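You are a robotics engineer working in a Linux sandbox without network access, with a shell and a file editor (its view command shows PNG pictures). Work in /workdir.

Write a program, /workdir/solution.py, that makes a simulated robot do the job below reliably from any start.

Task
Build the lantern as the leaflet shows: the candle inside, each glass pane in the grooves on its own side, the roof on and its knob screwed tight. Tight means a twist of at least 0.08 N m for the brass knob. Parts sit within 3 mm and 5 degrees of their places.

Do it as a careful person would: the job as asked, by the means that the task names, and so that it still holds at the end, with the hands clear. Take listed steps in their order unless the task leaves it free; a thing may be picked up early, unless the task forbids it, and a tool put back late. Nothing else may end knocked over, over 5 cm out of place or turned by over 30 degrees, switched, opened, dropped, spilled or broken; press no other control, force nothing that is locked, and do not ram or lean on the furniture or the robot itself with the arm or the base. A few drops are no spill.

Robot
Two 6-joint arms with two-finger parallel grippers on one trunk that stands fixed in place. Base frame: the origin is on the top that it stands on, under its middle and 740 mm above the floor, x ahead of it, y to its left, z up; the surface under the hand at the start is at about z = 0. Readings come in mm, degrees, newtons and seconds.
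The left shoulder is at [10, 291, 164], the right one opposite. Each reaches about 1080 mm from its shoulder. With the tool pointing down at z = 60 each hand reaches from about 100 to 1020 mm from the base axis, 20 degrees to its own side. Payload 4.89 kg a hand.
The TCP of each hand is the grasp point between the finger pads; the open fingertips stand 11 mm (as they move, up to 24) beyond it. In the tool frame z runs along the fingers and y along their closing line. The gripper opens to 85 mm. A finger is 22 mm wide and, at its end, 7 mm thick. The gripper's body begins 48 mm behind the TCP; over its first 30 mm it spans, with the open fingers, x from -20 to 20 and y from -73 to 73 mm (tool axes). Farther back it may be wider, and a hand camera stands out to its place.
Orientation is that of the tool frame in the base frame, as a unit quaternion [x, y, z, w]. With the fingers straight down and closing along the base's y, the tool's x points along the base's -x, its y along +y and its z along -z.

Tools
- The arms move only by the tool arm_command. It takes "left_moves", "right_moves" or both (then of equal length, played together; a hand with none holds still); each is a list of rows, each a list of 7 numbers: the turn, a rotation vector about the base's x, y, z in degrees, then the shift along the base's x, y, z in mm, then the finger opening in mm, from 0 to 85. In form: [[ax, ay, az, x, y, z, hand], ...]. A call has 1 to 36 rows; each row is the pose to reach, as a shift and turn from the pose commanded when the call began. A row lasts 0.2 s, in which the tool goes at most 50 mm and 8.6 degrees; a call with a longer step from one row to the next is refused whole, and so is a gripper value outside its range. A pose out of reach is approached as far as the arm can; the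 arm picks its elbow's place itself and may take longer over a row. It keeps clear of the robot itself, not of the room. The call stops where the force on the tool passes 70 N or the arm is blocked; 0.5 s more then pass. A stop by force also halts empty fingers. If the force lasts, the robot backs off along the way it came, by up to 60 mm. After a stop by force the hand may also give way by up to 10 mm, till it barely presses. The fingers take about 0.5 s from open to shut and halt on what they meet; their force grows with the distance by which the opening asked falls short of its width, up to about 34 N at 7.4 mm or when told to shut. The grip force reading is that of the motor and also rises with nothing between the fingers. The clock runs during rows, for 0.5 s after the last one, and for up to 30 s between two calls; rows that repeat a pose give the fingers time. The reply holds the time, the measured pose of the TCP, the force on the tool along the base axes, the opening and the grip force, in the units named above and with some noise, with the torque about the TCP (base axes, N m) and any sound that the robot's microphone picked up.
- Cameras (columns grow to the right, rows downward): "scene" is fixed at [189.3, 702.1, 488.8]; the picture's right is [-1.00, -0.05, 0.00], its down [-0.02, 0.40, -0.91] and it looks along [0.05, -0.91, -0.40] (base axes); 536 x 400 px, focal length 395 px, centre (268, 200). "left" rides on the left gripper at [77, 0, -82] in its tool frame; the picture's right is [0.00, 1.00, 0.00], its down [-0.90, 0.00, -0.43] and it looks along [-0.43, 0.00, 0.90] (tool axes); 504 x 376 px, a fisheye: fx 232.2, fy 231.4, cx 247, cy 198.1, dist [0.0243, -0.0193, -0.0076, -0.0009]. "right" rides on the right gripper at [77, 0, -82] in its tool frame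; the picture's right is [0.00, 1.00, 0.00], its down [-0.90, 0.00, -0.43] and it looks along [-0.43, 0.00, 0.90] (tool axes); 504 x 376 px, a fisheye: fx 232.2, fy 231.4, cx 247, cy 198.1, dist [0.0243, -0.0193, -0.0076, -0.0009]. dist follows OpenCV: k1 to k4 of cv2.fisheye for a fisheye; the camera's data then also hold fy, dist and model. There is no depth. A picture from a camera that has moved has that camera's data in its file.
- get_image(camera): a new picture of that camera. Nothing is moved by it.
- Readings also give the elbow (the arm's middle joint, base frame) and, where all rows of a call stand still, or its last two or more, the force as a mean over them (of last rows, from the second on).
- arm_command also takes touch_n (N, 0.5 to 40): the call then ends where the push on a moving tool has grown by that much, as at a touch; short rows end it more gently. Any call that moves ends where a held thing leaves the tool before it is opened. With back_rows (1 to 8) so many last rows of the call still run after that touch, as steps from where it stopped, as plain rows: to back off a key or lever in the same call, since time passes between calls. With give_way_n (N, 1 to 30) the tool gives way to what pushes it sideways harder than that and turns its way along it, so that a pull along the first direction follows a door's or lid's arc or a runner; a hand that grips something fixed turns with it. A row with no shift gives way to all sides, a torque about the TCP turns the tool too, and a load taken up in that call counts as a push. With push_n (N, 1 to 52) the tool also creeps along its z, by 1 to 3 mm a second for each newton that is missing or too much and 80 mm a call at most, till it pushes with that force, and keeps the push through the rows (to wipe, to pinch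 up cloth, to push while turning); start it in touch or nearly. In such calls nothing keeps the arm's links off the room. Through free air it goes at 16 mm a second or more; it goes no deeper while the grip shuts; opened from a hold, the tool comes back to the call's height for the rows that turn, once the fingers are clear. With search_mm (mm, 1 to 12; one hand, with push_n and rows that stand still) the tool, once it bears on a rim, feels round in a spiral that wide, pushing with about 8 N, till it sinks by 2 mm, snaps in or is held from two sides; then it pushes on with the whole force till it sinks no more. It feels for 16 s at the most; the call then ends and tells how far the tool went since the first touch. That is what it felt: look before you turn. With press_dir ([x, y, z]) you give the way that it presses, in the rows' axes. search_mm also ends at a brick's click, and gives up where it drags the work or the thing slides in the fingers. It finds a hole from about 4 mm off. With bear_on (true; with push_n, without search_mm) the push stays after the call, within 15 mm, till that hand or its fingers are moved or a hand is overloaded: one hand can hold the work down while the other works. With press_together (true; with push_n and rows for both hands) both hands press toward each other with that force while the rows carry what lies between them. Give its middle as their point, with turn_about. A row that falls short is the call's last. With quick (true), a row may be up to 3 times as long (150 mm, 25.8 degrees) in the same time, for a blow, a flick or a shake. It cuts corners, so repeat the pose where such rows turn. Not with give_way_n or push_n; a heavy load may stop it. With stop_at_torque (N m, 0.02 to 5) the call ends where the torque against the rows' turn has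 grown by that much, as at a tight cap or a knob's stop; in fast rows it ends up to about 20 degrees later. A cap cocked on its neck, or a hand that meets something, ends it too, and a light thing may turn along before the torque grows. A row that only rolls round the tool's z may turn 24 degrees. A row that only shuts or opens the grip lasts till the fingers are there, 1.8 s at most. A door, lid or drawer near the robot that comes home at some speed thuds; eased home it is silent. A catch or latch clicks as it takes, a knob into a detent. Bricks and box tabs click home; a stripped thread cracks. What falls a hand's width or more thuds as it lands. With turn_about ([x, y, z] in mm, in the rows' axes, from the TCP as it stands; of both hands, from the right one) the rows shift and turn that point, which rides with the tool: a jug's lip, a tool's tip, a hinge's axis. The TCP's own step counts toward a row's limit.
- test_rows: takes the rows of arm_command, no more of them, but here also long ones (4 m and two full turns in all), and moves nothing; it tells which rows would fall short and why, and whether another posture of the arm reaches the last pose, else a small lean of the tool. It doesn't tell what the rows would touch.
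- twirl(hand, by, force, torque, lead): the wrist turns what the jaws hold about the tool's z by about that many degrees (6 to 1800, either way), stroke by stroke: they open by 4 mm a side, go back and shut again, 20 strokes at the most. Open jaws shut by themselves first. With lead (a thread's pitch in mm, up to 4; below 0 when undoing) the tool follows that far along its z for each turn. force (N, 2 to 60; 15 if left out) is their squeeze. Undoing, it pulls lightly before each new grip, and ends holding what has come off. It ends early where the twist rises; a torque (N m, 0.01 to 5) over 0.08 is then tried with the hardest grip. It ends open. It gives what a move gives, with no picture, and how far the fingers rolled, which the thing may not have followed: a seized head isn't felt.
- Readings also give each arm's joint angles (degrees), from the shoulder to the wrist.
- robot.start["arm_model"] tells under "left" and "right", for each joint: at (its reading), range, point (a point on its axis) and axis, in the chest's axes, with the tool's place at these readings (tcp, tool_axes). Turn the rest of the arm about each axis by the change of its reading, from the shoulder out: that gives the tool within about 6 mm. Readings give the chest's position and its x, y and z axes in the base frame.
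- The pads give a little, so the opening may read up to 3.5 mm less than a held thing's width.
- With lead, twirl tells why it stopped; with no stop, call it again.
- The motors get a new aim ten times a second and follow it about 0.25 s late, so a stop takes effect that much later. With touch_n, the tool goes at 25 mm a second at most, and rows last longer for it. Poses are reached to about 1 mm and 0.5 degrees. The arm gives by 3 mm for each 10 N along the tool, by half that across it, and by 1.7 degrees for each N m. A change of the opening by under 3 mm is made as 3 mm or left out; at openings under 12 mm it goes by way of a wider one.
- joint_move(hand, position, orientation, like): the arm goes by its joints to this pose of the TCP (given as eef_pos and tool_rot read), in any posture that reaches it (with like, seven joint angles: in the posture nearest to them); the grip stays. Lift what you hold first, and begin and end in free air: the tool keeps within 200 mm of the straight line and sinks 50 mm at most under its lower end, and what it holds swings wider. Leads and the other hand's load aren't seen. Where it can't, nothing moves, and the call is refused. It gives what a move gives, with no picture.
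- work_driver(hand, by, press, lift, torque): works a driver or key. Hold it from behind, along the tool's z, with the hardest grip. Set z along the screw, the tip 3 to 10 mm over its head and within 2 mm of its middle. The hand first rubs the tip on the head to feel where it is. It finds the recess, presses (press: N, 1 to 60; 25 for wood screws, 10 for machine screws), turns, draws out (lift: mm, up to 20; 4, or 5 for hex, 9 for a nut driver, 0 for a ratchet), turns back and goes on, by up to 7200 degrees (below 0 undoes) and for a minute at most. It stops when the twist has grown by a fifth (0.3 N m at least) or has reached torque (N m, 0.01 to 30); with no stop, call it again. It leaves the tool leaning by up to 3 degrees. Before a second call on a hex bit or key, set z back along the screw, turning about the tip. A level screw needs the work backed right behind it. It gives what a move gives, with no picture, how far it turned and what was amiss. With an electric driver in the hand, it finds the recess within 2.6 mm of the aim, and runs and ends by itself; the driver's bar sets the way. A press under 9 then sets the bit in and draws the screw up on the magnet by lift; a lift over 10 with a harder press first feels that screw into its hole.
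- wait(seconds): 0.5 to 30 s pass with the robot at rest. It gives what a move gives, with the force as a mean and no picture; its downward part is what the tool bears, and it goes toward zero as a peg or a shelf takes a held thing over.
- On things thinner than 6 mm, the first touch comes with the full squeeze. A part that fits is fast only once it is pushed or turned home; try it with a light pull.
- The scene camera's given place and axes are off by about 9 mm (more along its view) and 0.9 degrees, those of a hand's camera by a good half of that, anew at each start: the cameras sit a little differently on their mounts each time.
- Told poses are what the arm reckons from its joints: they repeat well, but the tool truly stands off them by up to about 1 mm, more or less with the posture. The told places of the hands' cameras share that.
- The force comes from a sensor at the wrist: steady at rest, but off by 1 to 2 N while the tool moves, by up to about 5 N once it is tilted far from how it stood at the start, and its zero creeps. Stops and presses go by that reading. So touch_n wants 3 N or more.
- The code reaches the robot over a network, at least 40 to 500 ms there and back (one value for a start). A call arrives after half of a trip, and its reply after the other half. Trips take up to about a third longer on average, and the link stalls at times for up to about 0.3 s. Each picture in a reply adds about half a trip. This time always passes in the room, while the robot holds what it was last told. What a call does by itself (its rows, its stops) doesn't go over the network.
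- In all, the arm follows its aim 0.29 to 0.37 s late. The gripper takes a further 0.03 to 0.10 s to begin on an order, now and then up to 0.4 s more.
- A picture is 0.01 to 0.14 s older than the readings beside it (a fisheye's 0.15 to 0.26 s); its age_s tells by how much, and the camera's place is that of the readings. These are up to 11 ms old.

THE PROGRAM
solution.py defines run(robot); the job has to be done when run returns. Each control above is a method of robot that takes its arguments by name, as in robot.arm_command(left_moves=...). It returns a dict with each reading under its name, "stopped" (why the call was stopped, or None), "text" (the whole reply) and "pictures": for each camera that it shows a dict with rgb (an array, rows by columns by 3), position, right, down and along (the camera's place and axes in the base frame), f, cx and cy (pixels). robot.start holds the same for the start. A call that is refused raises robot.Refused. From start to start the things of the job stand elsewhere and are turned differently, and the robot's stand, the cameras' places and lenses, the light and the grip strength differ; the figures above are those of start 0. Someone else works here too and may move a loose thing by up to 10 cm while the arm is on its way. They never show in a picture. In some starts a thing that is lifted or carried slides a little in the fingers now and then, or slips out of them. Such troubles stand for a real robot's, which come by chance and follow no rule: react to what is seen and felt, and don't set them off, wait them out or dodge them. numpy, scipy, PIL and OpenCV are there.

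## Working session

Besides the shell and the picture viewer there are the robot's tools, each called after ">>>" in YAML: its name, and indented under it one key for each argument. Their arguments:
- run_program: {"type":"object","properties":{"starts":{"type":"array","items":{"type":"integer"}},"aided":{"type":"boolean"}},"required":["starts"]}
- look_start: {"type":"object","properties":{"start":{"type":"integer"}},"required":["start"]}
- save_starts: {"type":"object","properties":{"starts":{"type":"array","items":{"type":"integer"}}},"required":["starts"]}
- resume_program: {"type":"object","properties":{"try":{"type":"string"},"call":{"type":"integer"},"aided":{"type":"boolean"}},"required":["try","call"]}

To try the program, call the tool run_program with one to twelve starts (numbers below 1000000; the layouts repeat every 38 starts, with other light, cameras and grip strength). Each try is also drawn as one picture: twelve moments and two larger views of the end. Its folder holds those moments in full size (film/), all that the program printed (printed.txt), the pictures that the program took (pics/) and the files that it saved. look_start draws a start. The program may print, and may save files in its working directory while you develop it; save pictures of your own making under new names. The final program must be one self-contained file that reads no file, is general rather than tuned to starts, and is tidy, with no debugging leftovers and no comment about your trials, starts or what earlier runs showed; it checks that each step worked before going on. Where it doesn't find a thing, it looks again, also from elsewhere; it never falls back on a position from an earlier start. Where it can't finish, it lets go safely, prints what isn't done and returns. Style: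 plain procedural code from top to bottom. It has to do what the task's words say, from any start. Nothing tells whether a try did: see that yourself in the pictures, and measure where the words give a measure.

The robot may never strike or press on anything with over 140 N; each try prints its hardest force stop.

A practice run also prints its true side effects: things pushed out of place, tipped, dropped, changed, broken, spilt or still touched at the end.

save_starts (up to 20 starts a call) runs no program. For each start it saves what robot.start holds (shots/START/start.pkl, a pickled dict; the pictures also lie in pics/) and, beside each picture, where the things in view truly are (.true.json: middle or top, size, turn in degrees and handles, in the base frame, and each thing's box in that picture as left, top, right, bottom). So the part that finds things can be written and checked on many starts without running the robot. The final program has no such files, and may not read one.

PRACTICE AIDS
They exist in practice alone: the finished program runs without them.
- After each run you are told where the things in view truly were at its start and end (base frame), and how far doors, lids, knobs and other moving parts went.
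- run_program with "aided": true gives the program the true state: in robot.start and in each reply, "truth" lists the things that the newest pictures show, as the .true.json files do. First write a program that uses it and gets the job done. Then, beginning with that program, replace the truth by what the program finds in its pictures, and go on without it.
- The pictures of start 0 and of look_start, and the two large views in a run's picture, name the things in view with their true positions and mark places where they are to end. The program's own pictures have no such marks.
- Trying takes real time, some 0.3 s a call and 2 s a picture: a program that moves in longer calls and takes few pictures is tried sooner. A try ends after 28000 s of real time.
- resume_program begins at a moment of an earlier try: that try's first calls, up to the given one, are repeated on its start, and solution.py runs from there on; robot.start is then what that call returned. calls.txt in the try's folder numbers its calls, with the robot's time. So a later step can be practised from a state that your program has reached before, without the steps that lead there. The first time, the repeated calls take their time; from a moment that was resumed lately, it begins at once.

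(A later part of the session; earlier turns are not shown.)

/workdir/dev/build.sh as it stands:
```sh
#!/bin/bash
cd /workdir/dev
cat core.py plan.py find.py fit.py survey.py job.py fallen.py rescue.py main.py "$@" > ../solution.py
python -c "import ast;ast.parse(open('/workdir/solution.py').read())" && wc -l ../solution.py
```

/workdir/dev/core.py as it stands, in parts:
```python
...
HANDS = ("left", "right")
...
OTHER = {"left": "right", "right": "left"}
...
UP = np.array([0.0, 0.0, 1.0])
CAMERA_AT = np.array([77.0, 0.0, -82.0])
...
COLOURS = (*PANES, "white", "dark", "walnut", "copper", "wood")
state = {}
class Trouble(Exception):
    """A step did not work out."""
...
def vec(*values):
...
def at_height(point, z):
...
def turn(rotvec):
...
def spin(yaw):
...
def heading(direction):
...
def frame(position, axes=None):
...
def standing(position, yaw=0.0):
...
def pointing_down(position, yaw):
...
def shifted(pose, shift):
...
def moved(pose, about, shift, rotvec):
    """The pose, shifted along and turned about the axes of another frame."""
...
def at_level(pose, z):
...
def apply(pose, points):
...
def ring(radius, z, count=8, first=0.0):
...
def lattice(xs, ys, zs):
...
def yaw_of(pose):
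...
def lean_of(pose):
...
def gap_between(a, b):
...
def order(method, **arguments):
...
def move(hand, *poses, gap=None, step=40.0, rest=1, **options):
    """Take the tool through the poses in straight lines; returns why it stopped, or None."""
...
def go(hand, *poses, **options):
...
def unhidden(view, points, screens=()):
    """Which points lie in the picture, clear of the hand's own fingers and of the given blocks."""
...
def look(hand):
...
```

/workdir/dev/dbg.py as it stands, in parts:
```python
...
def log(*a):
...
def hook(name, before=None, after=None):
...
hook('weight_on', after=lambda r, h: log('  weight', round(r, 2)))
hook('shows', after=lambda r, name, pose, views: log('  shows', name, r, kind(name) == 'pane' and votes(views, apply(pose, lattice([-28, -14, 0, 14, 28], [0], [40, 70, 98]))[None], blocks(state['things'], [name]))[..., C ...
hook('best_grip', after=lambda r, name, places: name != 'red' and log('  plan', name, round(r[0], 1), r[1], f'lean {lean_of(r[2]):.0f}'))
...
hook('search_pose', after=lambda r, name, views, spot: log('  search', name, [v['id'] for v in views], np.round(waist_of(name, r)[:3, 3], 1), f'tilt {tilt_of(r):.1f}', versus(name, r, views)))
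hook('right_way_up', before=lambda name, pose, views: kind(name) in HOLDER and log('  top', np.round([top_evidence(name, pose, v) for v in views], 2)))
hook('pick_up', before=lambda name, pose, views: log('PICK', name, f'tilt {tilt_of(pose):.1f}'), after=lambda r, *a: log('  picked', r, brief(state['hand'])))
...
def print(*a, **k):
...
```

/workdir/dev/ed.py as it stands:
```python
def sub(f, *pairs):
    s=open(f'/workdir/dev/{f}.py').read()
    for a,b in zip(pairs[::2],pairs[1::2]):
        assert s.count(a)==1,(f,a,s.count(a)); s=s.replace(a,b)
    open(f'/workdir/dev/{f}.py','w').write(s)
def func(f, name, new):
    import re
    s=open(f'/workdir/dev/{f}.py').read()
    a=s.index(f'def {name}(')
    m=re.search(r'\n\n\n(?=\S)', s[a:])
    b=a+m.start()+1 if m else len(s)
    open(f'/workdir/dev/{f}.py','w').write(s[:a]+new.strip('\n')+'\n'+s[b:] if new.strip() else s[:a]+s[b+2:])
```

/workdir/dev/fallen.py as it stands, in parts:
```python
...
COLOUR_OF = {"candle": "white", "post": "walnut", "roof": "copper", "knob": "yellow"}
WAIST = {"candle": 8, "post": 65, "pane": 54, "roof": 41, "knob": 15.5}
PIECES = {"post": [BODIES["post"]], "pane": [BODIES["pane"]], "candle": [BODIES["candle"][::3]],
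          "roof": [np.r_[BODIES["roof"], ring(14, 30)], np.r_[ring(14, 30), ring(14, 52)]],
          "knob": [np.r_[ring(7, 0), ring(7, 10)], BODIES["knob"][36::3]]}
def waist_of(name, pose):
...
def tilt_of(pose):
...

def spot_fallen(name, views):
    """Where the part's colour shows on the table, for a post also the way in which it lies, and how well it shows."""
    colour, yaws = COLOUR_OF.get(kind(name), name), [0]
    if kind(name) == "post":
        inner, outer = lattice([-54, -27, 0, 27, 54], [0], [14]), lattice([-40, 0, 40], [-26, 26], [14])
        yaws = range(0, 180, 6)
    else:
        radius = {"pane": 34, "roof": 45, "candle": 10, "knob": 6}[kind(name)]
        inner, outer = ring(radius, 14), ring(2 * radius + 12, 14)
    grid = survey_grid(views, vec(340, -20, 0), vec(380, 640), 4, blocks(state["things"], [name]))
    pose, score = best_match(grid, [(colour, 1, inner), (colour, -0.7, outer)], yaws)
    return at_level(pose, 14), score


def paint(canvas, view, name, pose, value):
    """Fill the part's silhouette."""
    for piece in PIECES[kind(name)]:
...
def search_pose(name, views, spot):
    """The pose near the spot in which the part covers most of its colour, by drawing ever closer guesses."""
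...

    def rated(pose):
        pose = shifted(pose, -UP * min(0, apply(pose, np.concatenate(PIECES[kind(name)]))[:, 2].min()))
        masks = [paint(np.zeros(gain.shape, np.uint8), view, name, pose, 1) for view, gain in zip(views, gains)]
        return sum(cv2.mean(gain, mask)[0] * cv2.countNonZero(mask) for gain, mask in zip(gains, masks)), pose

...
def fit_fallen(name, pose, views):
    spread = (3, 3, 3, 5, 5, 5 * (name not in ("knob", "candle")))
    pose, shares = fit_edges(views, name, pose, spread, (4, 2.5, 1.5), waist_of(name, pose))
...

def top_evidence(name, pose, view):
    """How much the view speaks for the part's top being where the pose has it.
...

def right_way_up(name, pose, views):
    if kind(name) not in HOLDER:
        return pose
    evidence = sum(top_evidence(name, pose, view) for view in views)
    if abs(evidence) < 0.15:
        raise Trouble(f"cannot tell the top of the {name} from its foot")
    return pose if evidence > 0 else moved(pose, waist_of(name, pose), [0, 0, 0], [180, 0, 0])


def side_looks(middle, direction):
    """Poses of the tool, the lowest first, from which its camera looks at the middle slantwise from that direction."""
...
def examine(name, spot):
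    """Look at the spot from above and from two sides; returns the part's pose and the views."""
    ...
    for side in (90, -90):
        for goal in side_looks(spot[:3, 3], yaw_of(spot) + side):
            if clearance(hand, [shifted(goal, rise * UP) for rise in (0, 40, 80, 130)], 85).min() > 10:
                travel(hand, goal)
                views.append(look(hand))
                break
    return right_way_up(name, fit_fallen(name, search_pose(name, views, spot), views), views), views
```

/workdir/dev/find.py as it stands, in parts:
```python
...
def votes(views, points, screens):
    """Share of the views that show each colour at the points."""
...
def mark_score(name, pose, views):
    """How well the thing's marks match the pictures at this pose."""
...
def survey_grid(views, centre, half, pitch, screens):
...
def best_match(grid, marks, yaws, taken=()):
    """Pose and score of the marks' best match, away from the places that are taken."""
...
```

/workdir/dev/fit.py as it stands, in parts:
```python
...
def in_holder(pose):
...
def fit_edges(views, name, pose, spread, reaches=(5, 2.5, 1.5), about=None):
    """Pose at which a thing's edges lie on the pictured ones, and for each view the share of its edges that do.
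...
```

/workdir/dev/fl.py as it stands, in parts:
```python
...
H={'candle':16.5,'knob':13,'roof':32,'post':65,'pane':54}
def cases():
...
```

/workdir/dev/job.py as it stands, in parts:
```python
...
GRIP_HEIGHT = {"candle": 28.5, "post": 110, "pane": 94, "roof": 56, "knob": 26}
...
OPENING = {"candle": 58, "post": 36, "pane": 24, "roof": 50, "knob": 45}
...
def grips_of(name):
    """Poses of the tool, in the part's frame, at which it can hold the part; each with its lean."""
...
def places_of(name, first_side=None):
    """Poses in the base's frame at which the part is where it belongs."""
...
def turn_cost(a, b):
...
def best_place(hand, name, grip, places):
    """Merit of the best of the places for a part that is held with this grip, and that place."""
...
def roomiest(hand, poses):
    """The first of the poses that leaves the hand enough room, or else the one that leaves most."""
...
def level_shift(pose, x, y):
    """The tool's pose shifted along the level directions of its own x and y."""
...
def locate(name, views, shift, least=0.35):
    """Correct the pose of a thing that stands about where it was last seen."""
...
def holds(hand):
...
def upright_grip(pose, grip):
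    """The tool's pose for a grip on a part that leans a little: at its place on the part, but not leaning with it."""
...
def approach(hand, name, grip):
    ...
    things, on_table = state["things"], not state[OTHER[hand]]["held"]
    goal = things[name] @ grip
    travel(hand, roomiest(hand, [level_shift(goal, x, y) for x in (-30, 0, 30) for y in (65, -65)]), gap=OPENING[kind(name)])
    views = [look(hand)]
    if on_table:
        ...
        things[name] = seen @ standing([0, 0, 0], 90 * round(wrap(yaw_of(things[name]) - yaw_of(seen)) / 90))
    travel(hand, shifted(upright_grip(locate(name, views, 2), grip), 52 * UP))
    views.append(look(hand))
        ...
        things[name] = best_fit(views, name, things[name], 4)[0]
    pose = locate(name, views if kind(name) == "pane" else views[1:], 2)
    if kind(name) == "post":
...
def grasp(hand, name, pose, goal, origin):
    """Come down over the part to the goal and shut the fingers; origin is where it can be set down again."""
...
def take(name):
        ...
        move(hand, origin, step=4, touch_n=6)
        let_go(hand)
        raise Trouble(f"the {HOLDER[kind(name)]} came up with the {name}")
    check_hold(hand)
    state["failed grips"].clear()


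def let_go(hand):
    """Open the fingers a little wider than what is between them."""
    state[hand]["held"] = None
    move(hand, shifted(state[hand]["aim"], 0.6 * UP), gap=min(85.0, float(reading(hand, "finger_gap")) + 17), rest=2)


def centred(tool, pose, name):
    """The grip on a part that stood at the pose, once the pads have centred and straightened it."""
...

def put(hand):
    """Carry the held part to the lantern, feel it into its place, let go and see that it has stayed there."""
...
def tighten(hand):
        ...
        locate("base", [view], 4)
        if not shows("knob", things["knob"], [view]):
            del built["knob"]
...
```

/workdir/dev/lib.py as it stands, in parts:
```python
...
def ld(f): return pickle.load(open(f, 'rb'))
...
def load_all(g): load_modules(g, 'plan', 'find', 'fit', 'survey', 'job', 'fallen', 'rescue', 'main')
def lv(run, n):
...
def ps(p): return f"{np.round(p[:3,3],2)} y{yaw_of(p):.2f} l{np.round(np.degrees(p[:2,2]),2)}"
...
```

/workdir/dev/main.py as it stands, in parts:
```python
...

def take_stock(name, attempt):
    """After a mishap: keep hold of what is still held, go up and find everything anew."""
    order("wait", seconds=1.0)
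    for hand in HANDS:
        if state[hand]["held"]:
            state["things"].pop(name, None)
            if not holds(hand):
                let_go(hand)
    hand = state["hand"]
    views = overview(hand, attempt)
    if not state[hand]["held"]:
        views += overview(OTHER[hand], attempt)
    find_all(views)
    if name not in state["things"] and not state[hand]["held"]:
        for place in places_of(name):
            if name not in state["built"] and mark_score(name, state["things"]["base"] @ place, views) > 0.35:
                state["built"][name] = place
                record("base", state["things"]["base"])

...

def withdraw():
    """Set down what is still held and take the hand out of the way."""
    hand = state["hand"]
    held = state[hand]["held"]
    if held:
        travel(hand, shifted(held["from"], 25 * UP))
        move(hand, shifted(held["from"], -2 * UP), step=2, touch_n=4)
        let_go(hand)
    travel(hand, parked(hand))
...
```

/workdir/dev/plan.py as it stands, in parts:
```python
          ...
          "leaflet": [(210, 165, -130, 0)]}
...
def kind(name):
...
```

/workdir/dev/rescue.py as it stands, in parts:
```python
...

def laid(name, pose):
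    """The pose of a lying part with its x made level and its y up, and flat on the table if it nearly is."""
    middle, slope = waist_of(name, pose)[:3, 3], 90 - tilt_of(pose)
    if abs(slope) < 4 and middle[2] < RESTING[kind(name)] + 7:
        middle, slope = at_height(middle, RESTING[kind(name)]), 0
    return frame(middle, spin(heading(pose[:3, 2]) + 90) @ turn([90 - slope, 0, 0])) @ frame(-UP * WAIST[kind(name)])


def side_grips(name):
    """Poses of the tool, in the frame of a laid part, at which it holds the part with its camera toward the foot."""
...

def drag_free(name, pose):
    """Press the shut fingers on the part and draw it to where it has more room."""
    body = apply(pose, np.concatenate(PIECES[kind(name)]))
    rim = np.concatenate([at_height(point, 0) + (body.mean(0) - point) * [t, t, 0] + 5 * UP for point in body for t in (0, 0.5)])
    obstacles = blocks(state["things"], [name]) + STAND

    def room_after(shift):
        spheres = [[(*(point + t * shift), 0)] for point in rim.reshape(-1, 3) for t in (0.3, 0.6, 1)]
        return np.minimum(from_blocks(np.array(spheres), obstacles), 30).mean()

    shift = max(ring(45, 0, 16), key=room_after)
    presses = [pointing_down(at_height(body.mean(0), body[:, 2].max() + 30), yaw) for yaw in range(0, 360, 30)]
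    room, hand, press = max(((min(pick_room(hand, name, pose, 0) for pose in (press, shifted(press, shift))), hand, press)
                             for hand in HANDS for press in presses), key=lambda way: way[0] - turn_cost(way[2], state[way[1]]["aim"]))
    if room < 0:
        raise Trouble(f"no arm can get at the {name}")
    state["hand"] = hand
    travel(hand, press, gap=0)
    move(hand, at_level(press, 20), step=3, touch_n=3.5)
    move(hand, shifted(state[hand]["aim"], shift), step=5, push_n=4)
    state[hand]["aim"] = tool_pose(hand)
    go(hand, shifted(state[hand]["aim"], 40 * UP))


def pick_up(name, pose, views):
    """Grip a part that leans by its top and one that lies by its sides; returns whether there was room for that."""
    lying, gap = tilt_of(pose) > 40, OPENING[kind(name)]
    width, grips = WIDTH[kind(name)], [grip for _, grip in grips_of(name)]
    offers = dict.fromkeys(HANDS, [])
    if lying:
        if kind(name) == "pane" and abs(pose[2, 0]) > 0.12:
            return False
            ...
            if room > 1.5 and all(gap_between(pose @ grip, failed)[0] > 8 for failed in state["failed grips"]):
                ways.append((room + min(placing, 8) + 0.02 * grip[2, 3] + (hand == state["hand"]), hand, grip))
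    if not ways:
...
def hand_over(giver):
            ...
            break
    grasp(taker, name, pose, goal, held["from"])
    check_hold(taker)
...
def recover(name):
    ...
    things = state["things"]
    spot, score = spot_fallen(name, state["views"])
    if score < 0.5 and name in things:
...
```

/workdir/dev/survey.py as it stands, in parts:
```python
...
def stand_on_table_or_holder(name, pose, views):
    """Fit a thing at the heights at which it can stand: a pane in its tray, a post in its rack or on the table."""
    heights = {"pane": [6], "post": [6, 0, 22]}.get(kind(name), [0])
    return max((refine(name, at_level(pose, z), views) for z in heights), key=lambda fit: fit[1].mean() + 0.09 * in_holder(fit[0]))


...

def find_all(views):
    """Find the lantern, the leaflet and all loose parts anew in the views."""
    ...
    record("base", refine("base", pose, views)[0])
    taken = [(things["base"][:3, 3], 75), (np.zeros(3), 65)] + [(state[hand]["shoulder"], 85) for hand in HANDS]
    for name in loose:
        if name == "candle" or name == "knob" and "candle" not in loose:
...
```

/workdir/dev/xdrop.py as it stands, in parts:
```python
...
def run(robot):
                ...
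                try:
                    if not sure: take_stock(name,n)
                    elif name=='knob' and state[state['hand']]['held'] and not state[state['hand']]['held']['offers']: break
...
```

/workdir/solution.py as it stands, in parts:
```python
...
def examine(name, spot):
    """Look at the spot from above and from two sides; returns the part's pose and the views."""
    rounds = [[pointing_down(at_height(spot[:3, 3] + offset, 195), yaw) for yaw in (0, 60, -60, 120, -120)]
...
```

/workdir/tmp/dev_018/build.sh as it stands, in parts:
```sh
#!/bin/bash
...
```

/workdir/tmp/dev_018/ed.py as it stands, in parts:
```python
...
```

```bash
cd /workdir/dev; cat > tmp_edit.py <<'E'
from ed import *
sub('survey', 'fit[1].mean() + 0.09 * in_holder(fit[0]))', 'fit[1].mean() + lead * in_holder(fit[0]))',
    '''    heights = {"pane": [6], "post": [6, 0, 22]}.get(kind(name), [0])
''', '''    heights = {"pane": [6], "post": [6, 0, 22]}.get(kind(name), [0])
    lead = 0.02 if name in state["doubtful"] else 0.09
''')
# ---- confirm
sub('job', '''    let_go(hand)
    things[name] = things["base"] @ place
    above = shifted(state[hand]["aim"], 52 * UP)
    go(hand, above, step=15)
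    if kind(name) == "pane":
        travel(hand, roomiest(hand, sorted([level_shift(above, 0, y) for y in (65, -65)],
                                           key=lambda pose: -gap_between(pose, things["base"])[0])))
    if not shows(name, things[name], [look(hand)]):
        raise Trouble(f"the {name} is not to be seen in its place")
    state["built"][name] = place
''', '''    let_go(hand)
    go(hand, shifted(state[hand]["aim"], 52 * UP), step=15)
    confirm(hand, name, place, state[hand]["aim"])
''', '''def put(hand):''', '''def confirm(hand, name, place, above):
    """Look at the part's place from above it, at a pane's from beside that, and count the part in if it is there."""
    things = state["things"]
    things[name] = things["base"] @ place
    if kind(name) == "pane":
        above = roomiest(hand, sorted([level_shift(above, 0, y) for y in (65, -65)],
                                      key=lambda pose: -gap_between(pose, things["base"])[0]))
    travel(hand, above)
    if not shows(name, things[name], look(hand)):
        raise Trouble(f"the {name} is not to be seen in its place")
    state["built"][name] = place


def put(hand):''', 'if not shows("knob", things["knob"], [view]):', 'if not shows("knob", things["knob"], view):')
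func('job', 'shows', '''
def shows(name, pose, view):
    """Whether the picture shows the part at the pose: a pane by its colour, any other part by its edges."""
    if kind(name) == "pane":
        points = apply(pose, lattice([-28, -14, 0, 14, 28], [0], [40, 70, 98]))
        return votes([view], points[None], blocks(state["things"], [name]))[..., COLOURS.index(name)].mean() > 0.12
    found, share = fit_edges([view], name, pose, spread_of(name, 2), (3, 1.5))
    return share[0] > 0.45 and gap_between(found, pose)[0] < 5
''')
sub('dbg', "hook('shows', after=lambda r, name, pose, views: log('  shows', name, r, kind(name) == 'pane' and votes(views,", "hook('shows', after=lambda r, name, pose, view: log('  shows', name, r, kind(name) == 'pane' and votes([view],")
sub('job', '''def centred(tool''', '''def set_down(hand):
    """Take the held part back to where it came from and leave it there."""
    origin = state[hand]["held"]["from"]
    travel(hand, shifted(origin, 25 * UP))
    move(hand, shifted(origin, -2 * UP), step=2, touch_n=4)
    let_go(hand)
    go(hand, shifted(state[hand]["aim"], 40 * UP), step=15)


def centred(tool''')
func('main', 'take_stock', '''
def take_stock(name, attempt):
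    """After a mishap: keep hold of what is still held by its top, go up and find everything anew."""
    order("wait", seconds=1.0)
    for hand in HANDS:
        if state[hand]["held"] and not holds(hand):
            let_go(hand)
    for hand in HANDS:
        if state[hand]["held"]:
            state["things"].pop(name, None)
            if state[hand]["held"]["offers"]:
                set_down(hand)
    hand = state["hand"]
    views = overview(hand, attempt)
    if not state[hand]["held"]:
        views += overview(OTHER[hand], attempt)
    find_all(views)
''')
func('main', 'withdraw', '''
def withdraw():
    """Set down what is still held and take the hand out of the way."""
    for hand in HANDS:
        if state[hand]["held"]:
            set_down(hand)
    travel(state["hand"], parked(state["hand"]))
''')
sub('job', '''    travel(hand, roomiest(hand, [level_shift(goal, x, y) for x in (-30, 0, 30) for y in (65, -65)]), gap=OPENING[kind(name)])
''','''    travel(hand, roomiest(hand, [level_shift(goal, x, y) for x in (-30, 0, 30) for y in (65, -65)]), gap=OPENING[kind(name)])
''','''    goal = things[name] @ grip
    travel(hand, roomiest''','''    goal, least = things[name] @ grip, 0.35 if on_table else 0.22
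    travel(hand, roomiest''',
'upright_grip(locate(name, views, 2), grip)','upright_grip(locate(name, views, 2, least), grip)',
'else views[1:], 2)','else views[1:], 2, least)')
sub('rescue', '''    grasp(taker, name, pose, goal, held["from"])''', '''    grasp(taker, name, pose, goal, frame(at_height(held["from"][:3, 3], GRIP_HEIGHT[kind(name)]), goal[:3, :3]))''',
  '0.02 * grip[2, 3]', '0.1 * grip[2, 3]', 'if abs(slope) < 4 and', 'if abs(slope) < 6 and')
E
python tmp_edit.py; cat > t4.py <<'E'
from lib import *
import re,ast,time
load_all(globals())
run='033_start10'
L=open(f'/workdir/runs/{run}/log.txt').read()
print([l[:150] for l in L.split('\n') if 'SPOT blue' in l or 'DROPPED blue' in l or ('ODD' in l and 'pane' in l)][-8:])
print(sorted(glob.glob(f'/workdir/runs/{run}/state*.pkl'),key=lambda f:int(re.findall(r'(\d+).pkl',f)[0]))[-7:])
run='033_start22'
L=open(f'/workdir/runs/{run}/log.txt').read()
print('\n'.join([l[:170] for l in L.split('\n') if 'SPOT red' in l or 'DRAG' in l or 'search red' in l][:5]))
print(sorted(glob.glob(f'/workdir/runs/{run}/state*.pkl'),key=lambda f:int(re.findall(r'(\d+).pkl',f)[0]))[-7:])
E
python t4.py
```

```text
["[1209]   ODD {'name': 'glass pane', 'centre': [327.0, 15.0, 40.0], 'size': [82.0, 3.0, 108.0], 'yaw': -16.0, 'tilt': 90, 'foot_top_z': [0.0, 81.0]}", '[1209] SPOT blue [304.   4.  14.] yaw 0 score 0.22', "[1228]   ODD {'name': 'glass pane', 'centre': [327.0, 15.0, 40.0], 'size': [82.0, 3.0, 108.0], 'yaw': -16.0, 'tilt': 90, 'foot_top_z': [0.0, 81.0]}", "[1246]   ODD {'name': 'glass pane', 'centre': [327.0, 15.0, 40.0], 'size': [82.0, 3.0, 108.0], 'yaw': -16.0, 'tilt': 90, 'foot_top_z': [0.0, 81.0]}", '[1246] SPOT blue [  4. -12.  14.] yaw 0 score 0.24', "[1265]   ODD {'name': 'glass pane', 'centre': [327.0, 15.0, 40.0], 'size':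 [82.0, 3.0, 108.0], 'yaw': -16.0, 'tilt': 90, 'foot_top_z': [0.0, 81.0]}", "[1283]   ODD {'name': 'glass pane', 'centre': [327.0, 15.0, 40.0], 'size': [82.0, 3.0, 108.0], 'yaw': -16.0, 'tilt': 90, 'foot_top_z': [0.0, 81.0]}", '[1283] SPOT blue [  4. -12.  14.] yaw 0 score 0.24']
['/workdir/runs/033_start10/state1046.pkl', '/workdir/runs/033_start10/state1100.pkl', '/workdir/runs/033_start10/state1137.pkl', '/workdir/runs/033_start10/state1172.pkl', '/workdir/runs/033_start10/state1209.pkl', '/workdir/runs/033_start10/state1246.pkl', '/workdir/runs/033_start10/state1283.pkl']
[525] SPOT red [204. 160.  14.] yaw 0 score 0.79
[537]   search red [106, 107, 108] [196.9 152.8  27.1] tilt 117.7 | err [-1.1 -1.2  2.1] yaw -1.3 tilt 64
[545]   search red [106, 107, 108, 109, 110] [196.9 153.4  27.4] tilt 117.8 | err [-1.1 -0.6  2.4] yaw -0.9 tilt 64
[545] DRAG red
[585] SPOT red [200. 168.  14.] yaw 0 score 0.69
['/workdir/runs/033_start22/state472.pkl', '/workdir/runs/033_start22/state525.pkl', '/workdir/runs/033_start22/state585.pkl', '/workdir/runs/033_start22/state645.pkl', '/workdir/runs/033_start22/state709.pkl', '/workdir/runs/033_start22/state773.pkl', '/workdir/runs/033_start22/state837.pkl']
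```

```bash
cd /workdir/dev; cat > tmp_edit.py <<'E'
from ed import *
func('fallen', 'spot_fallen', '''
def spot_fallen(name, views):
    """Where the part's colour shows, for a post also the way in which it lies, and how well it shows."""
    if kind(name) == "post":
        shapes = [(lattice([-54, -27, 0, 27, 54], [0], [14]), lattice([-40, 0, 40], [-26, 26], [14]), range(0, 180, 6))]
    else:
        radius = {"pane": 34, "roof": 45, "candle": 10, "knob": 6}[kind(name)]
        shapes = [(ring(radius, 14), ring(2 * radius + 12, 14), [0])]
    if kind(name) == "pane":
        shapes.append((lattice([-33, 0, 33], [0], [30, 70]), lattice([-75, 75], [0], [50]), range(0, 180, 10)))
    colour = COLOUR_OF.get(kind(name), name)
    grid = survey_grid(views, vec(340, -20, 0), vec(380, 640), 4, blocks(state["things"], [name]))
    pose, score = max((best_match(grid, [(colour, 1, inner), (colour, -0.7, outer)], yaws, robot_places())
                       for inner, outer, yaws in shapes), key=lambda match: match[1])
    return at_level(pose, 14), score
''')
sub('survey', '''    taken = [(things["base"][:3, 3], 75), (np.zeros(3), 65)] + [(state[hand]["shoulder"], 85) for hand in HANDS]
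''', '''    taken = [(things["base"][:3, 3], 75), *robot_places()]
''', '''def find_all(views):''', '''def robot_places():
    """Middle and radius of the robot's own feet."""
    return [(np.zeros(3), 65)] + [(state[hand]["shoulder"], 85) for hand in HANDS]


def find_all(views):''')
sub('fallen', '''        pose = shifted(pose, -UP * min(0, apply(pose, np.concatenate(PIECES[kind(name)]))[:, 2].min()))
''', '''        lowest = apply(pose, np.concatenate(PIECES[kind(name)]))[:, 2].min()
        pose = shifted(pose, UP * (-lowest if lowest < 12 else 21 - lowest if lowest < 32 else 0))
''')
E
python tmp_edit.py; cat > t4.py <<'E'
from lib import *
import re,ast,time
load_all(globals())
for n in (1137,1172,1209,1246,1283):
    state.update(ld(f'/workdir/runs/033_start10/state{n}.pkl'))
    p,s=spot_fallen('blue',state['views']); print(n,ps(p),round(s,2))
E
python t4.py
cat > t5.py <<'E'
from fl import *
for run,name,t,views,over in cases():
    if name in state['things']: state['things'].pop(name)
    c=vec(*t['centre'])
    spot=standing(at_height(c,14)+[3,-2,0], 0)
    if kind(name)=='post':
        best=max((best_match(survey_grid(views,c,vec(20,20),4,[]),[('walnut',1,lattice([-54,-27,0,27,54],[0],[14])),('walnut',-.7,lattice([-40,0,40],[-26,26],[14]))],range(0,180,6)) for _ in [0]),key=lambda m:m[1]); spot=at_level(best[0],14)
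    p=search_pose(name,views,spot)
    try: q=fit_fallen(name,p,views)
    except Trouble: q=None
    e=lambda p:f"{np.round(apply(p,UP*H[kind(name)])-c,1)} tilt {tilt_of(p):.1f}"
    print(run,name,len(views),'true z',t['centre'][2],'tilt',t['tilt'],'|',e(p),'|',q is not None and e(q))
E
python t5.py
```

```text
1137 [320.  24.  14.] y70.00 l[0. 0.] 0.53
1172 [316.   4.  14.] y70.00 l[0. 0.] 0.72
1209 [320.  20.  14.] y70.00 l[0. 0.] 0.66
1246 [316.   8.  14.] y80.00 l[0. 0.] 0.58
1283 [324.  28.  14.] y70.00 l[0. 0.] 0.67
029_start10 post 1 3 true z 8.0 tilt 90 | [-0.5 -1.7  3.8] tilt 88.3 | [ 0.3 -0.7  6.5] tilt 89.0
029_start10 post 1 3 true z 26.0 tilt 73 | [ 1.  -3.1 19.5] tilt 51.4 | [ 0.3 -2.2 19.8] tilt 50.3
029_start10 post 1 3 true z 8.0 tilt 90 | [0.5 0.6 1.5] tilt 90.0 | [1.  0.5 2.3] tilt 87.7
029_start10 candle 3 true z 17.0 tilt 0 | [-0.8  0.1  1.2] tilt 5.3 | [-0.7 -0.1 -0.5] tilt 1.5
029_start10 yellow 3 true z 18.0 tilt 74 | [-1.6 -0.   2.6] tilt 73.0 | [-0.3 -0.  -0.1] tilt 75.2
029_start10 blue 3 true z 2.0 tilt 90 | [-0.1  0.3  0.6] tilt 90.9 | [ 0.5  0.3 -1.3] tilt 91.1
029_start10 roof 3 true z 32.0 tilt 0 | [-0.1  0.9  1.9] tilt 1.6 | [-0.4 -0.5 -0. ] tilt 1.2
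029_start10 knob 3 true z 13.0 tilt 0 | [1.8 0.5 1. ] tilt 9.9 | [ 1.  -0.2  1.1] tilt 12.1
029_start11 post 1 3 true z 8.0 tilt 90 | [-0.2 -1.2  0.3] tilt 90.0 | [ 0.2 -0.2  0.9] tilt 88.0
029_start11 post 1 3 true z 8.0 tilt 90 | [0.7 0.2 0.7] tilt 90.6 | [ 0.3 -0.5  1.1] tilt 87.4
029_start11 post 1 3 true z 8.0 tilt 90 | [ 46.2 -34.9   0.7] tilt 90.3 | [ 47.8 -36.1   1.4] tilt 87.8
029_start11 candle 3 true z 17.0 tilt 0 | [-0.5  0.1  0.3] tilt 2.6 | [-0.1  0.3  0. ] tilt 0.6
029_start11 green 2 true z 13.0 tilt 102 | [-1.8 -0.5  3.2] tilt 77.1 | [-0.2  0.3  0.4] tilt 78.6
029_start11 blue 3 true z 15.0 tilt 105 | [-1.7  0.5  1.8] tilt 105.5 | [-1.   0.5  0.2] tilt 104.7
029_start11 roof 3 true z 40.0 tilt 8 | [0.5 0.4 1.3] tilt 7.1 | [ 0.5  0.2 -1. ] tilt 7.7
029_start11 knob 3 true z 15.0 tilt 127 | [ 0.5 -0.3 -1. ] tilt 110.8 | [ 0.4  0.3 -1.4] tilt 111.3
029_start16 post 1 3 true z 8.0 tilt 90 | [-0.3 -0.4  2.2] tilt 89.9 | [1.5 0.4 1.5] tilt 89.4
029_start16 candle 3 true z 17.0 tilt 0 | [-0.6 -0.   0.2] tilt 2.0 | [-0.6  0.1  0.1] tilt 1.6
029_start16 blue 3 true z 2.0 tilt 90 | [-1.  0. -0.] tilt 90.4 | [ 0.   0.1 -1.6] tilt 90.8
029_start16 roof 3 true z 43.0 tilt 11 | [-1.8 -0.2  1.5] tilt 11.8 | [-1.8 -1.5  0.6] tilt 13.7
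029_start16 knob 3 true z 13.0 tilt 90 | [-0.  -0.1 -0.4] tilt 84.0 | [-0.  -0.   0.6] tilt 84.1
029_start19 post 1 3 true z 8.0 tilt 90 | [34.9 -0.7 56.7] tilt 15.4 | False
029_start19 post 1 3 true z 8.0 tilt 90 | [0.5 0.7 1. ] tilt 90.0 | [ 1.9  0.9 -0.4] tilt 89.8
029_start19 post 1 3 true z 8.0 tilt 90 | [1.9 0.3 0.7] tilt 90.5 | [ 0.9 -0.2 -2. ] tilt 90.7
029_start19 candle 3 true z 17.0 tilt 0 | [-0.5  0.7  2.1] tilt 8.6 | [-0.5  0.4 -1.2] tilt 6.9
029_start19 yellow 3 true z 13.0 tilt 101 | [-0.7 -1.4  1.6] tilt 101.4 | [ 1.3 -0.   0.5] tilt 100.9
029_start19 yellow 3 true z 15.0 tilt 86 | [  7.4 -40.1  -0.7] tilt 101.1 | [  9.8 -38.3  -1.6] tilt 102.0
029_start19 roof 3 true z 43.0 tilt 11 | [ 1.3  0.6 -1.4] tilt 9.4 | [ 1.2 -0.4 -0.5] tilt 10.7
029_start19 knob 3 true z 13.0 tilt 0 | [11.3 14.1  2. ] tilt 133.3 | False
029_start22 post 1 3 true z 8.0 tilt 90 | [0.5 0.2 2.1] tilt 89.9 | [ 1.5 -0.8  1.4] tilt 90.2
029_start22 post 1 3 true z 8.0 tilt 90 | [ 7.9 10.  10.3] tilt 81.4 | [ 7.6 10.   8.5] tilt 81.0
029_start22 candle 3 true z 17.0 tilt 0 | [ 0.5  0.1 -0.3] tilt 0.7 | [ 0.6 -0.3 -0.5] tilt 0.3
029_start22 red 3 true z 69.0 tilt 60 | [ 3.5 -0.2 -5.8] tilt 58.5 | [ 1.8 -0.1 -2.2] tilt 60.4
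029_start22 blue 3 true z 22.0 tilt 90 | [ 0.3 -0.9  0.8] tilt 89.9 | [ 0.8 -0.9 -0.5] tilt 90.0
029_start22 roof 3 true z 43.0 tilt 11 | [-0.5 -0.   0.7] tilt 11.7 | [-0.1 -0.9 -0.5] tilt 12.3
029_start22 knob 3 true z 13.0 tilt 180 | [-0.7  0.4  0.1] tilt 0.6 | [-0.7  0.2 -1.7] tilt 0.0
029_start31 post 1 3 true z 8.0 tilt 90 | [ 1.2 14.2  4.9] tilt 87.5 | [ 2.2 14.8  3.7] tilt 88.1
029_start31 post 1 3 true z 8.0 tilt 90 | [0.6 0.8 0.7] tilt 90.3 | [0.4 0.4 0.9] tilt 92.0
029_start31 post 1 3 true z 8.0 tilt 90 | [ 0.9 -0.9  2.3] tilt 90.2 | [1.1 0.7 2.1] tilt 87.9
029_start31 candle 3 true z 13.0 tilt 138 | [-1.1  0.3 -0.6] tilt 137.5 | [-0.5  0.5 -1.1] tilt 138.4
029_start31 yellow 3 true z 22.0 tilt 90 | [-1.8 -0.2  2.3] tilt 91.6 | [-2.2 -1.3  0. ] tilt 93.2
029_start31 roof 3 true z 32.0 tilt 0 | [-0.3 -0.3  0.3] tilt 0.3 | [ 1.2 -0.8 -0.7] tilt 2.2
029_start31 knob 3 true z 13.0 tilt 90 | [-2.   1.2  1.2] tilt 163.6 | [-1.   1.1  2.1] tilt 163.0
```

```bash
cd /workdir/dev; cat > tmp_edit.py <<'E'
from ed import *
func('fallen', 'right_way_up', '''
def right_way_up(name, pose, views):
    """The pose, turned end over end if the pictures say so; None if they do not tell top from foot."""
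    if kind(name) not in HOLDER:
        return pose
    evidence = sum(top_evidence(name, pose, view) for view in views)
    if abs(evidence) < 0.3:
        return None
    return pose if evidence > 0 else moved(pose, waist_of(name, pose), [0, 0, 0], [180, 0, 0])
''')
func('fallen', 'side_looks', '''
def side_look(hand, name, direction, view):
    """A pose of the tool, as low as may be, from which its camera sees both ends of the part from that direction."""
    pose = state["things"][name]
    middle, ends = waist_of(name, pose)[:3, 3], apply(pose, lattice([-6, 6], [0], [0, 2 * WAIST[kind(name)]]))
    for height, slant, aside, yaw in lattice((60, 95, 130, 190), (0.9, 0.6), (0, 25, -25), (0, 85, -85, 45, -45)):
        eye = middle + spin(direction) @ vec(slant * (height + 70), aside, 0)
        goal = pointing_down(at_height(eye, height), direction + 180 + yaw) @ frame([-CAMERA_AT[0], 0, 0])
        seen = {**view, "pose": goal @ np.linalg.inv(view["tool"]) @ view["pose"], "tool": goal}
        if unhidden(seen, ends, blocks(state["things"], [name])).all():
            if clearance(hand, [shifted(goal, rise * UP) for rise in (0, 40, 80, 130)], 85).min() > 10:
                return goal
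    return None
''')
sub('fallen', '''        for goal in side_looks(spot[:3, 3], yaw_of(spot) + side):
            if clearance(hand, [shifted(goal, rise * UP) for rise in (0, 40, 80, 130)], 85).min() > 10:
                travel(hand, goal)
                views.append(look(hand))
                break
    return right_way_up(name, fit_fallen(name, search_pose(name, views, spot), views), views), views
''', '''        goal = side_look(hand, name, yaw_of(spot) + side, views[0])
        if goal is not None:
            travel(hand, goal)
            views.append(look(hand))
    return fit_fallen(name, search_pose(name, views, spot), views), views
''', '''    def rated(pose):
''', '''    def rated(pose):
        if kind(name) == "post" and lean_of(pose) > 40:
            pose = rolled_level(name, pose)
''', '''def spot_fallen(''', '''def rolled_level(name, pose):
    """The pose of a lying part, turned about its own axis till its x is level and its y points up."""
    axes = spin(heading(pose[:3, 2]) + 90) @ turn([tilt_of(pose), 0, 0])
    return frame(waist_of(name, pose)[:3, 3], axes) @ frame(-UP * WAIST[kind(name)])


def spot_fallen(''', '5 * (name not in ("knob", "candle")))', '5 * (kind(name) in ("pane", "roof") or lean_of(pose) < 40))')
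func('rescue', 'laid', '''
def laid(name, pose):
    """The pose of a lying part with its x made level and its y up, and flat on the table if it nearly is."""
    middle = waist_of(name, pose)[:3, 3]
    if abs(90 - tilt_of(pose)) < 6 and middle[2] < RESTING[kind(name)] + 5:
        axes = spin(heading(pose[:3, 2])) @ turn([0, 90, 0])
        pose = frame(at_height(middle, RESTING[kind(name)]), axes) @ frame(-UP * WAIST[kind(name)])
    return rolled_level(name, pose)
''')
func('rescue', 'drag_free', '''
def drag_free(name, pose):
    """Press the shut fingers on the part and draw it, past what stands around it, to where it has more room."""
    x, y, low, high = BLOCKS[kind(name)][0]
    body = apply(pose, lattice(np.linspace(-x, x, 2 + x // 6), np.linspace(-y, y, 2 + y // 6), np.linspace(low, high, 12)))
    obstacles = blocks(state["things"], [name]) + STAND

    def room(points):
        return from_blocks(np.c_[points, np.zeros(len(points))][:, None], obstacles)

    def merit(shift):
        rubbing = sum(np.maximum(np.minimum(room(body), 5) - room(body + t * shift), 0).mean() for t in (0.1, 0.3, 0.6, 1))
        return np.minimum(room((body + shift) * [1, 1, 0] + 5 * UP), 30).mean() - 15 * rubbing

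    ways = []
    for shift in sorted(ring(50, 0, 24), key=merit)[-3:]:
        for yaw in range(0, 360, 30):
            press = pointing_down(at_height(body.mean(0) + 0.15 * shift * (kind(name) != "post"), body[:, 2].max() + 30), yaw)
            for hand in HANDS:
                space = min(pick_room(hand, name, tool, 0) for tool in (press, shifted(press, shift)))
                ways.append((space > 0, merit(shift) + 0.3 * space - turn_cost(press, state[hand]["aim"]), hand, press, shift))
    possible, _, hand, press, shift = max(ways, key=lambda way: way[:2])
    if not possible:
        raise Trouble(f"no arm can get at the {name}")
    state["hand"] = hand
    travel(hand, press, gap=0)
    move(hand, at_level(press, 20), step=3, touch_n=3.5)
    move(hand, shifted(state[hand]["aim"], shift), step=5, push_n=4)
    state[hand]["aim"] = tool_pose(hand)
    go(hand, shifted(state[hand]["aim"], 40 * UP))
''')
func('rescue', 'recover', '''
def check_places(name):
    """Look whether a part that is nowhere on the table has dropped into its place."""
    base, views = state["things"]["base"], state["views"]
    place = max(places_of(name), key=lambda place: mark_score(name, base @ place, views))
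    if mark_score(name, base @ place, views) < 0.2:
        raise Trouble(f"the {name} is not to be seen")
    _, hand, grip = max(((best_place(hand, name, grip, [place])[0] - lean, hand, grip)
                         for hand in HANDS for lean, grip in grips_of(name)), key=lambda way: way[0])
    state["hand"] = hand
    go(hand, gap=OPENING[kind(name)])
    confirm(hand, name, place, shifted(base @ place @ grip, 52 * UP))


def recover(name):
    """Find a part that may have fallen, and pick it up unless it stands upright."""
    things = state["things"]
    spot, score = spot_fallen(name, state["views"])
    if score < 0.5 and name in things:
        if kind(name) == "post":
            return state["doubtful"].discard(name)
        spot = waist_of(name, things[name])
    elif score < 0.3:
        return check_places(name)
    things.pop(name, None)
    pose, views = examine(name, spot)
    things[name] = pose
    upright, shares = stand_on_table_or_holder(name, standing(pose[:3, 3], yaw_of(pose)), views)
    righted = right_way_up(name, pose, views)
    if righted is not None and tilt_of(righted) < 20 and shares.mean() > 0.5:
        state["doubtful"].discard(name)
        record(name, upright)
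    elif righted is None or not pick_up(name, righted, views):
        drag_free(name, pose)
        raise Trouble(f"the {name} had to be drawn into the open")
''')
E
python tmp_edit.py; cat > t4.py <<'E'
from lib import *
import re,ast,time
load_all(globals())
state.update(ld('/workdir/runs/033_start22/state525.pkl'))
views=[lv('033_start22',i) for i in range(106,111)]
state['things'].pop('red',None)
p=fit_fallen('red',search_pose('red',views,standing([204,160,14])),views)
print(ps(state['things']['base']), ps(p))
def travel(h,p,gap=None): print(h,ps(p))
def move(h,p,**k): print(ps(p),k); state[h]['aim']=p
def tool_pose(h): return state[h]['aim']
def go(*a,**k): pass
t=time.time(); drag_free('red',p); print(time.time()-t)
print({k:ps(v) for k,v in state['things'].items() if 'tray' in k})
E
python t4.py
```

```text
[195.04  62.11   0.  ] y84.25 l[0. 0.] [155.35 128.97  48.73] y120.20 l[44.43 25.82]
left [191.93 158.61  80.56] y60.00 l[0. 0.]
[191.93 158.61  20.  ] y60.00 l[0. 0.] {'step': 3, 'touch_n': 3.5}
[156.57 193.96  20.  ] y60.00 l[0. 0.] {'step': 5, 'push_n': 4}
0.9240939617156982
{'tray of red': '[260.77 212.19   0.  ] y105.53 l[0. 0.]', 'tray of yellow': '[347.73 252.18   0.  ] y90.61 l[0. 0.]', 'tray of green': '[233.83 325.45   0.  ] y106.13 l[0. 0.]', 'tray of blue': '[349.33 138.34   0.  ] y89.57 l[0. 0.]'}
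```

```bash
cd /workdir/dev; cat > tmp_edit.py <<'E'
from ed import *
func('fallen', 'fit_fallen', '')
sub('fallen', '''    return fit_fallen(name, search_pose(name, views, spot), views), views
''', '''    pose = search_pose(name, views, spot)
    spread = (3, 3, 3, 5, 5, 5 * (kind(name) in ("pane", "roof") or lean_of(pose) < 40))
    return *fit_edges(views, name, pose, spread, (4, 2.5, 1.5), waist_of(name, pose)), views
''', "returns the part's pose and the views.", "returns the part's pose, how well it fits, and the views.")
sub('rescue', '''    pose, views = examine(name, spot)
    things[name] = pose
    upright, shares = stand_on_table_or_holder(name, standing(pose[:3, 3], yaw_of(pose)), views)
    righted = right_way_up(name, pose, views)
    if righted is not None and tilt_of(righted) < 20 and shares.mean() > 0.5:
        state["doubtful"].discard(name)
        record(name, upright)
    elif righted is None or not pick_up(name, righted, views):
''', '''    pose, shares, views = examine(name, spot)
    things[name] = pose
    guess = standing(waist_of(name, pose)[:3, 3], heading(pose[:3, 1]) - 90)
    upright, upright_shares = stand_on_table_or_holder(name, guess, views)
    if upright_shares.mean() > (0.35 if lean_of(pose) < 6 else max(0.6, shares.mean())):
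        state["doubtful"].discard(name)
        return record(name, upright)
    if shares.mean() < 0.25:
        raise Trouble(f"cannot make out how the {name} lies")
    righted = right_way_up(name, pose, views)
    if righted is None or not pick_up(name, righted, views):
''')
E
python tmp_edit.py; python --version; sed -i 's/^SEED=1; NAMES=.*/SEED=2; NAMES=["candle",*POSTS,*PANES,"roof"]/' xdrop.py; ./build.sh dbg.py xdrop.py; python -m pyflakes ../solution.py 2>/dev/null | head
```

```text
Python 3.13.15
1822 ../solution.py
```

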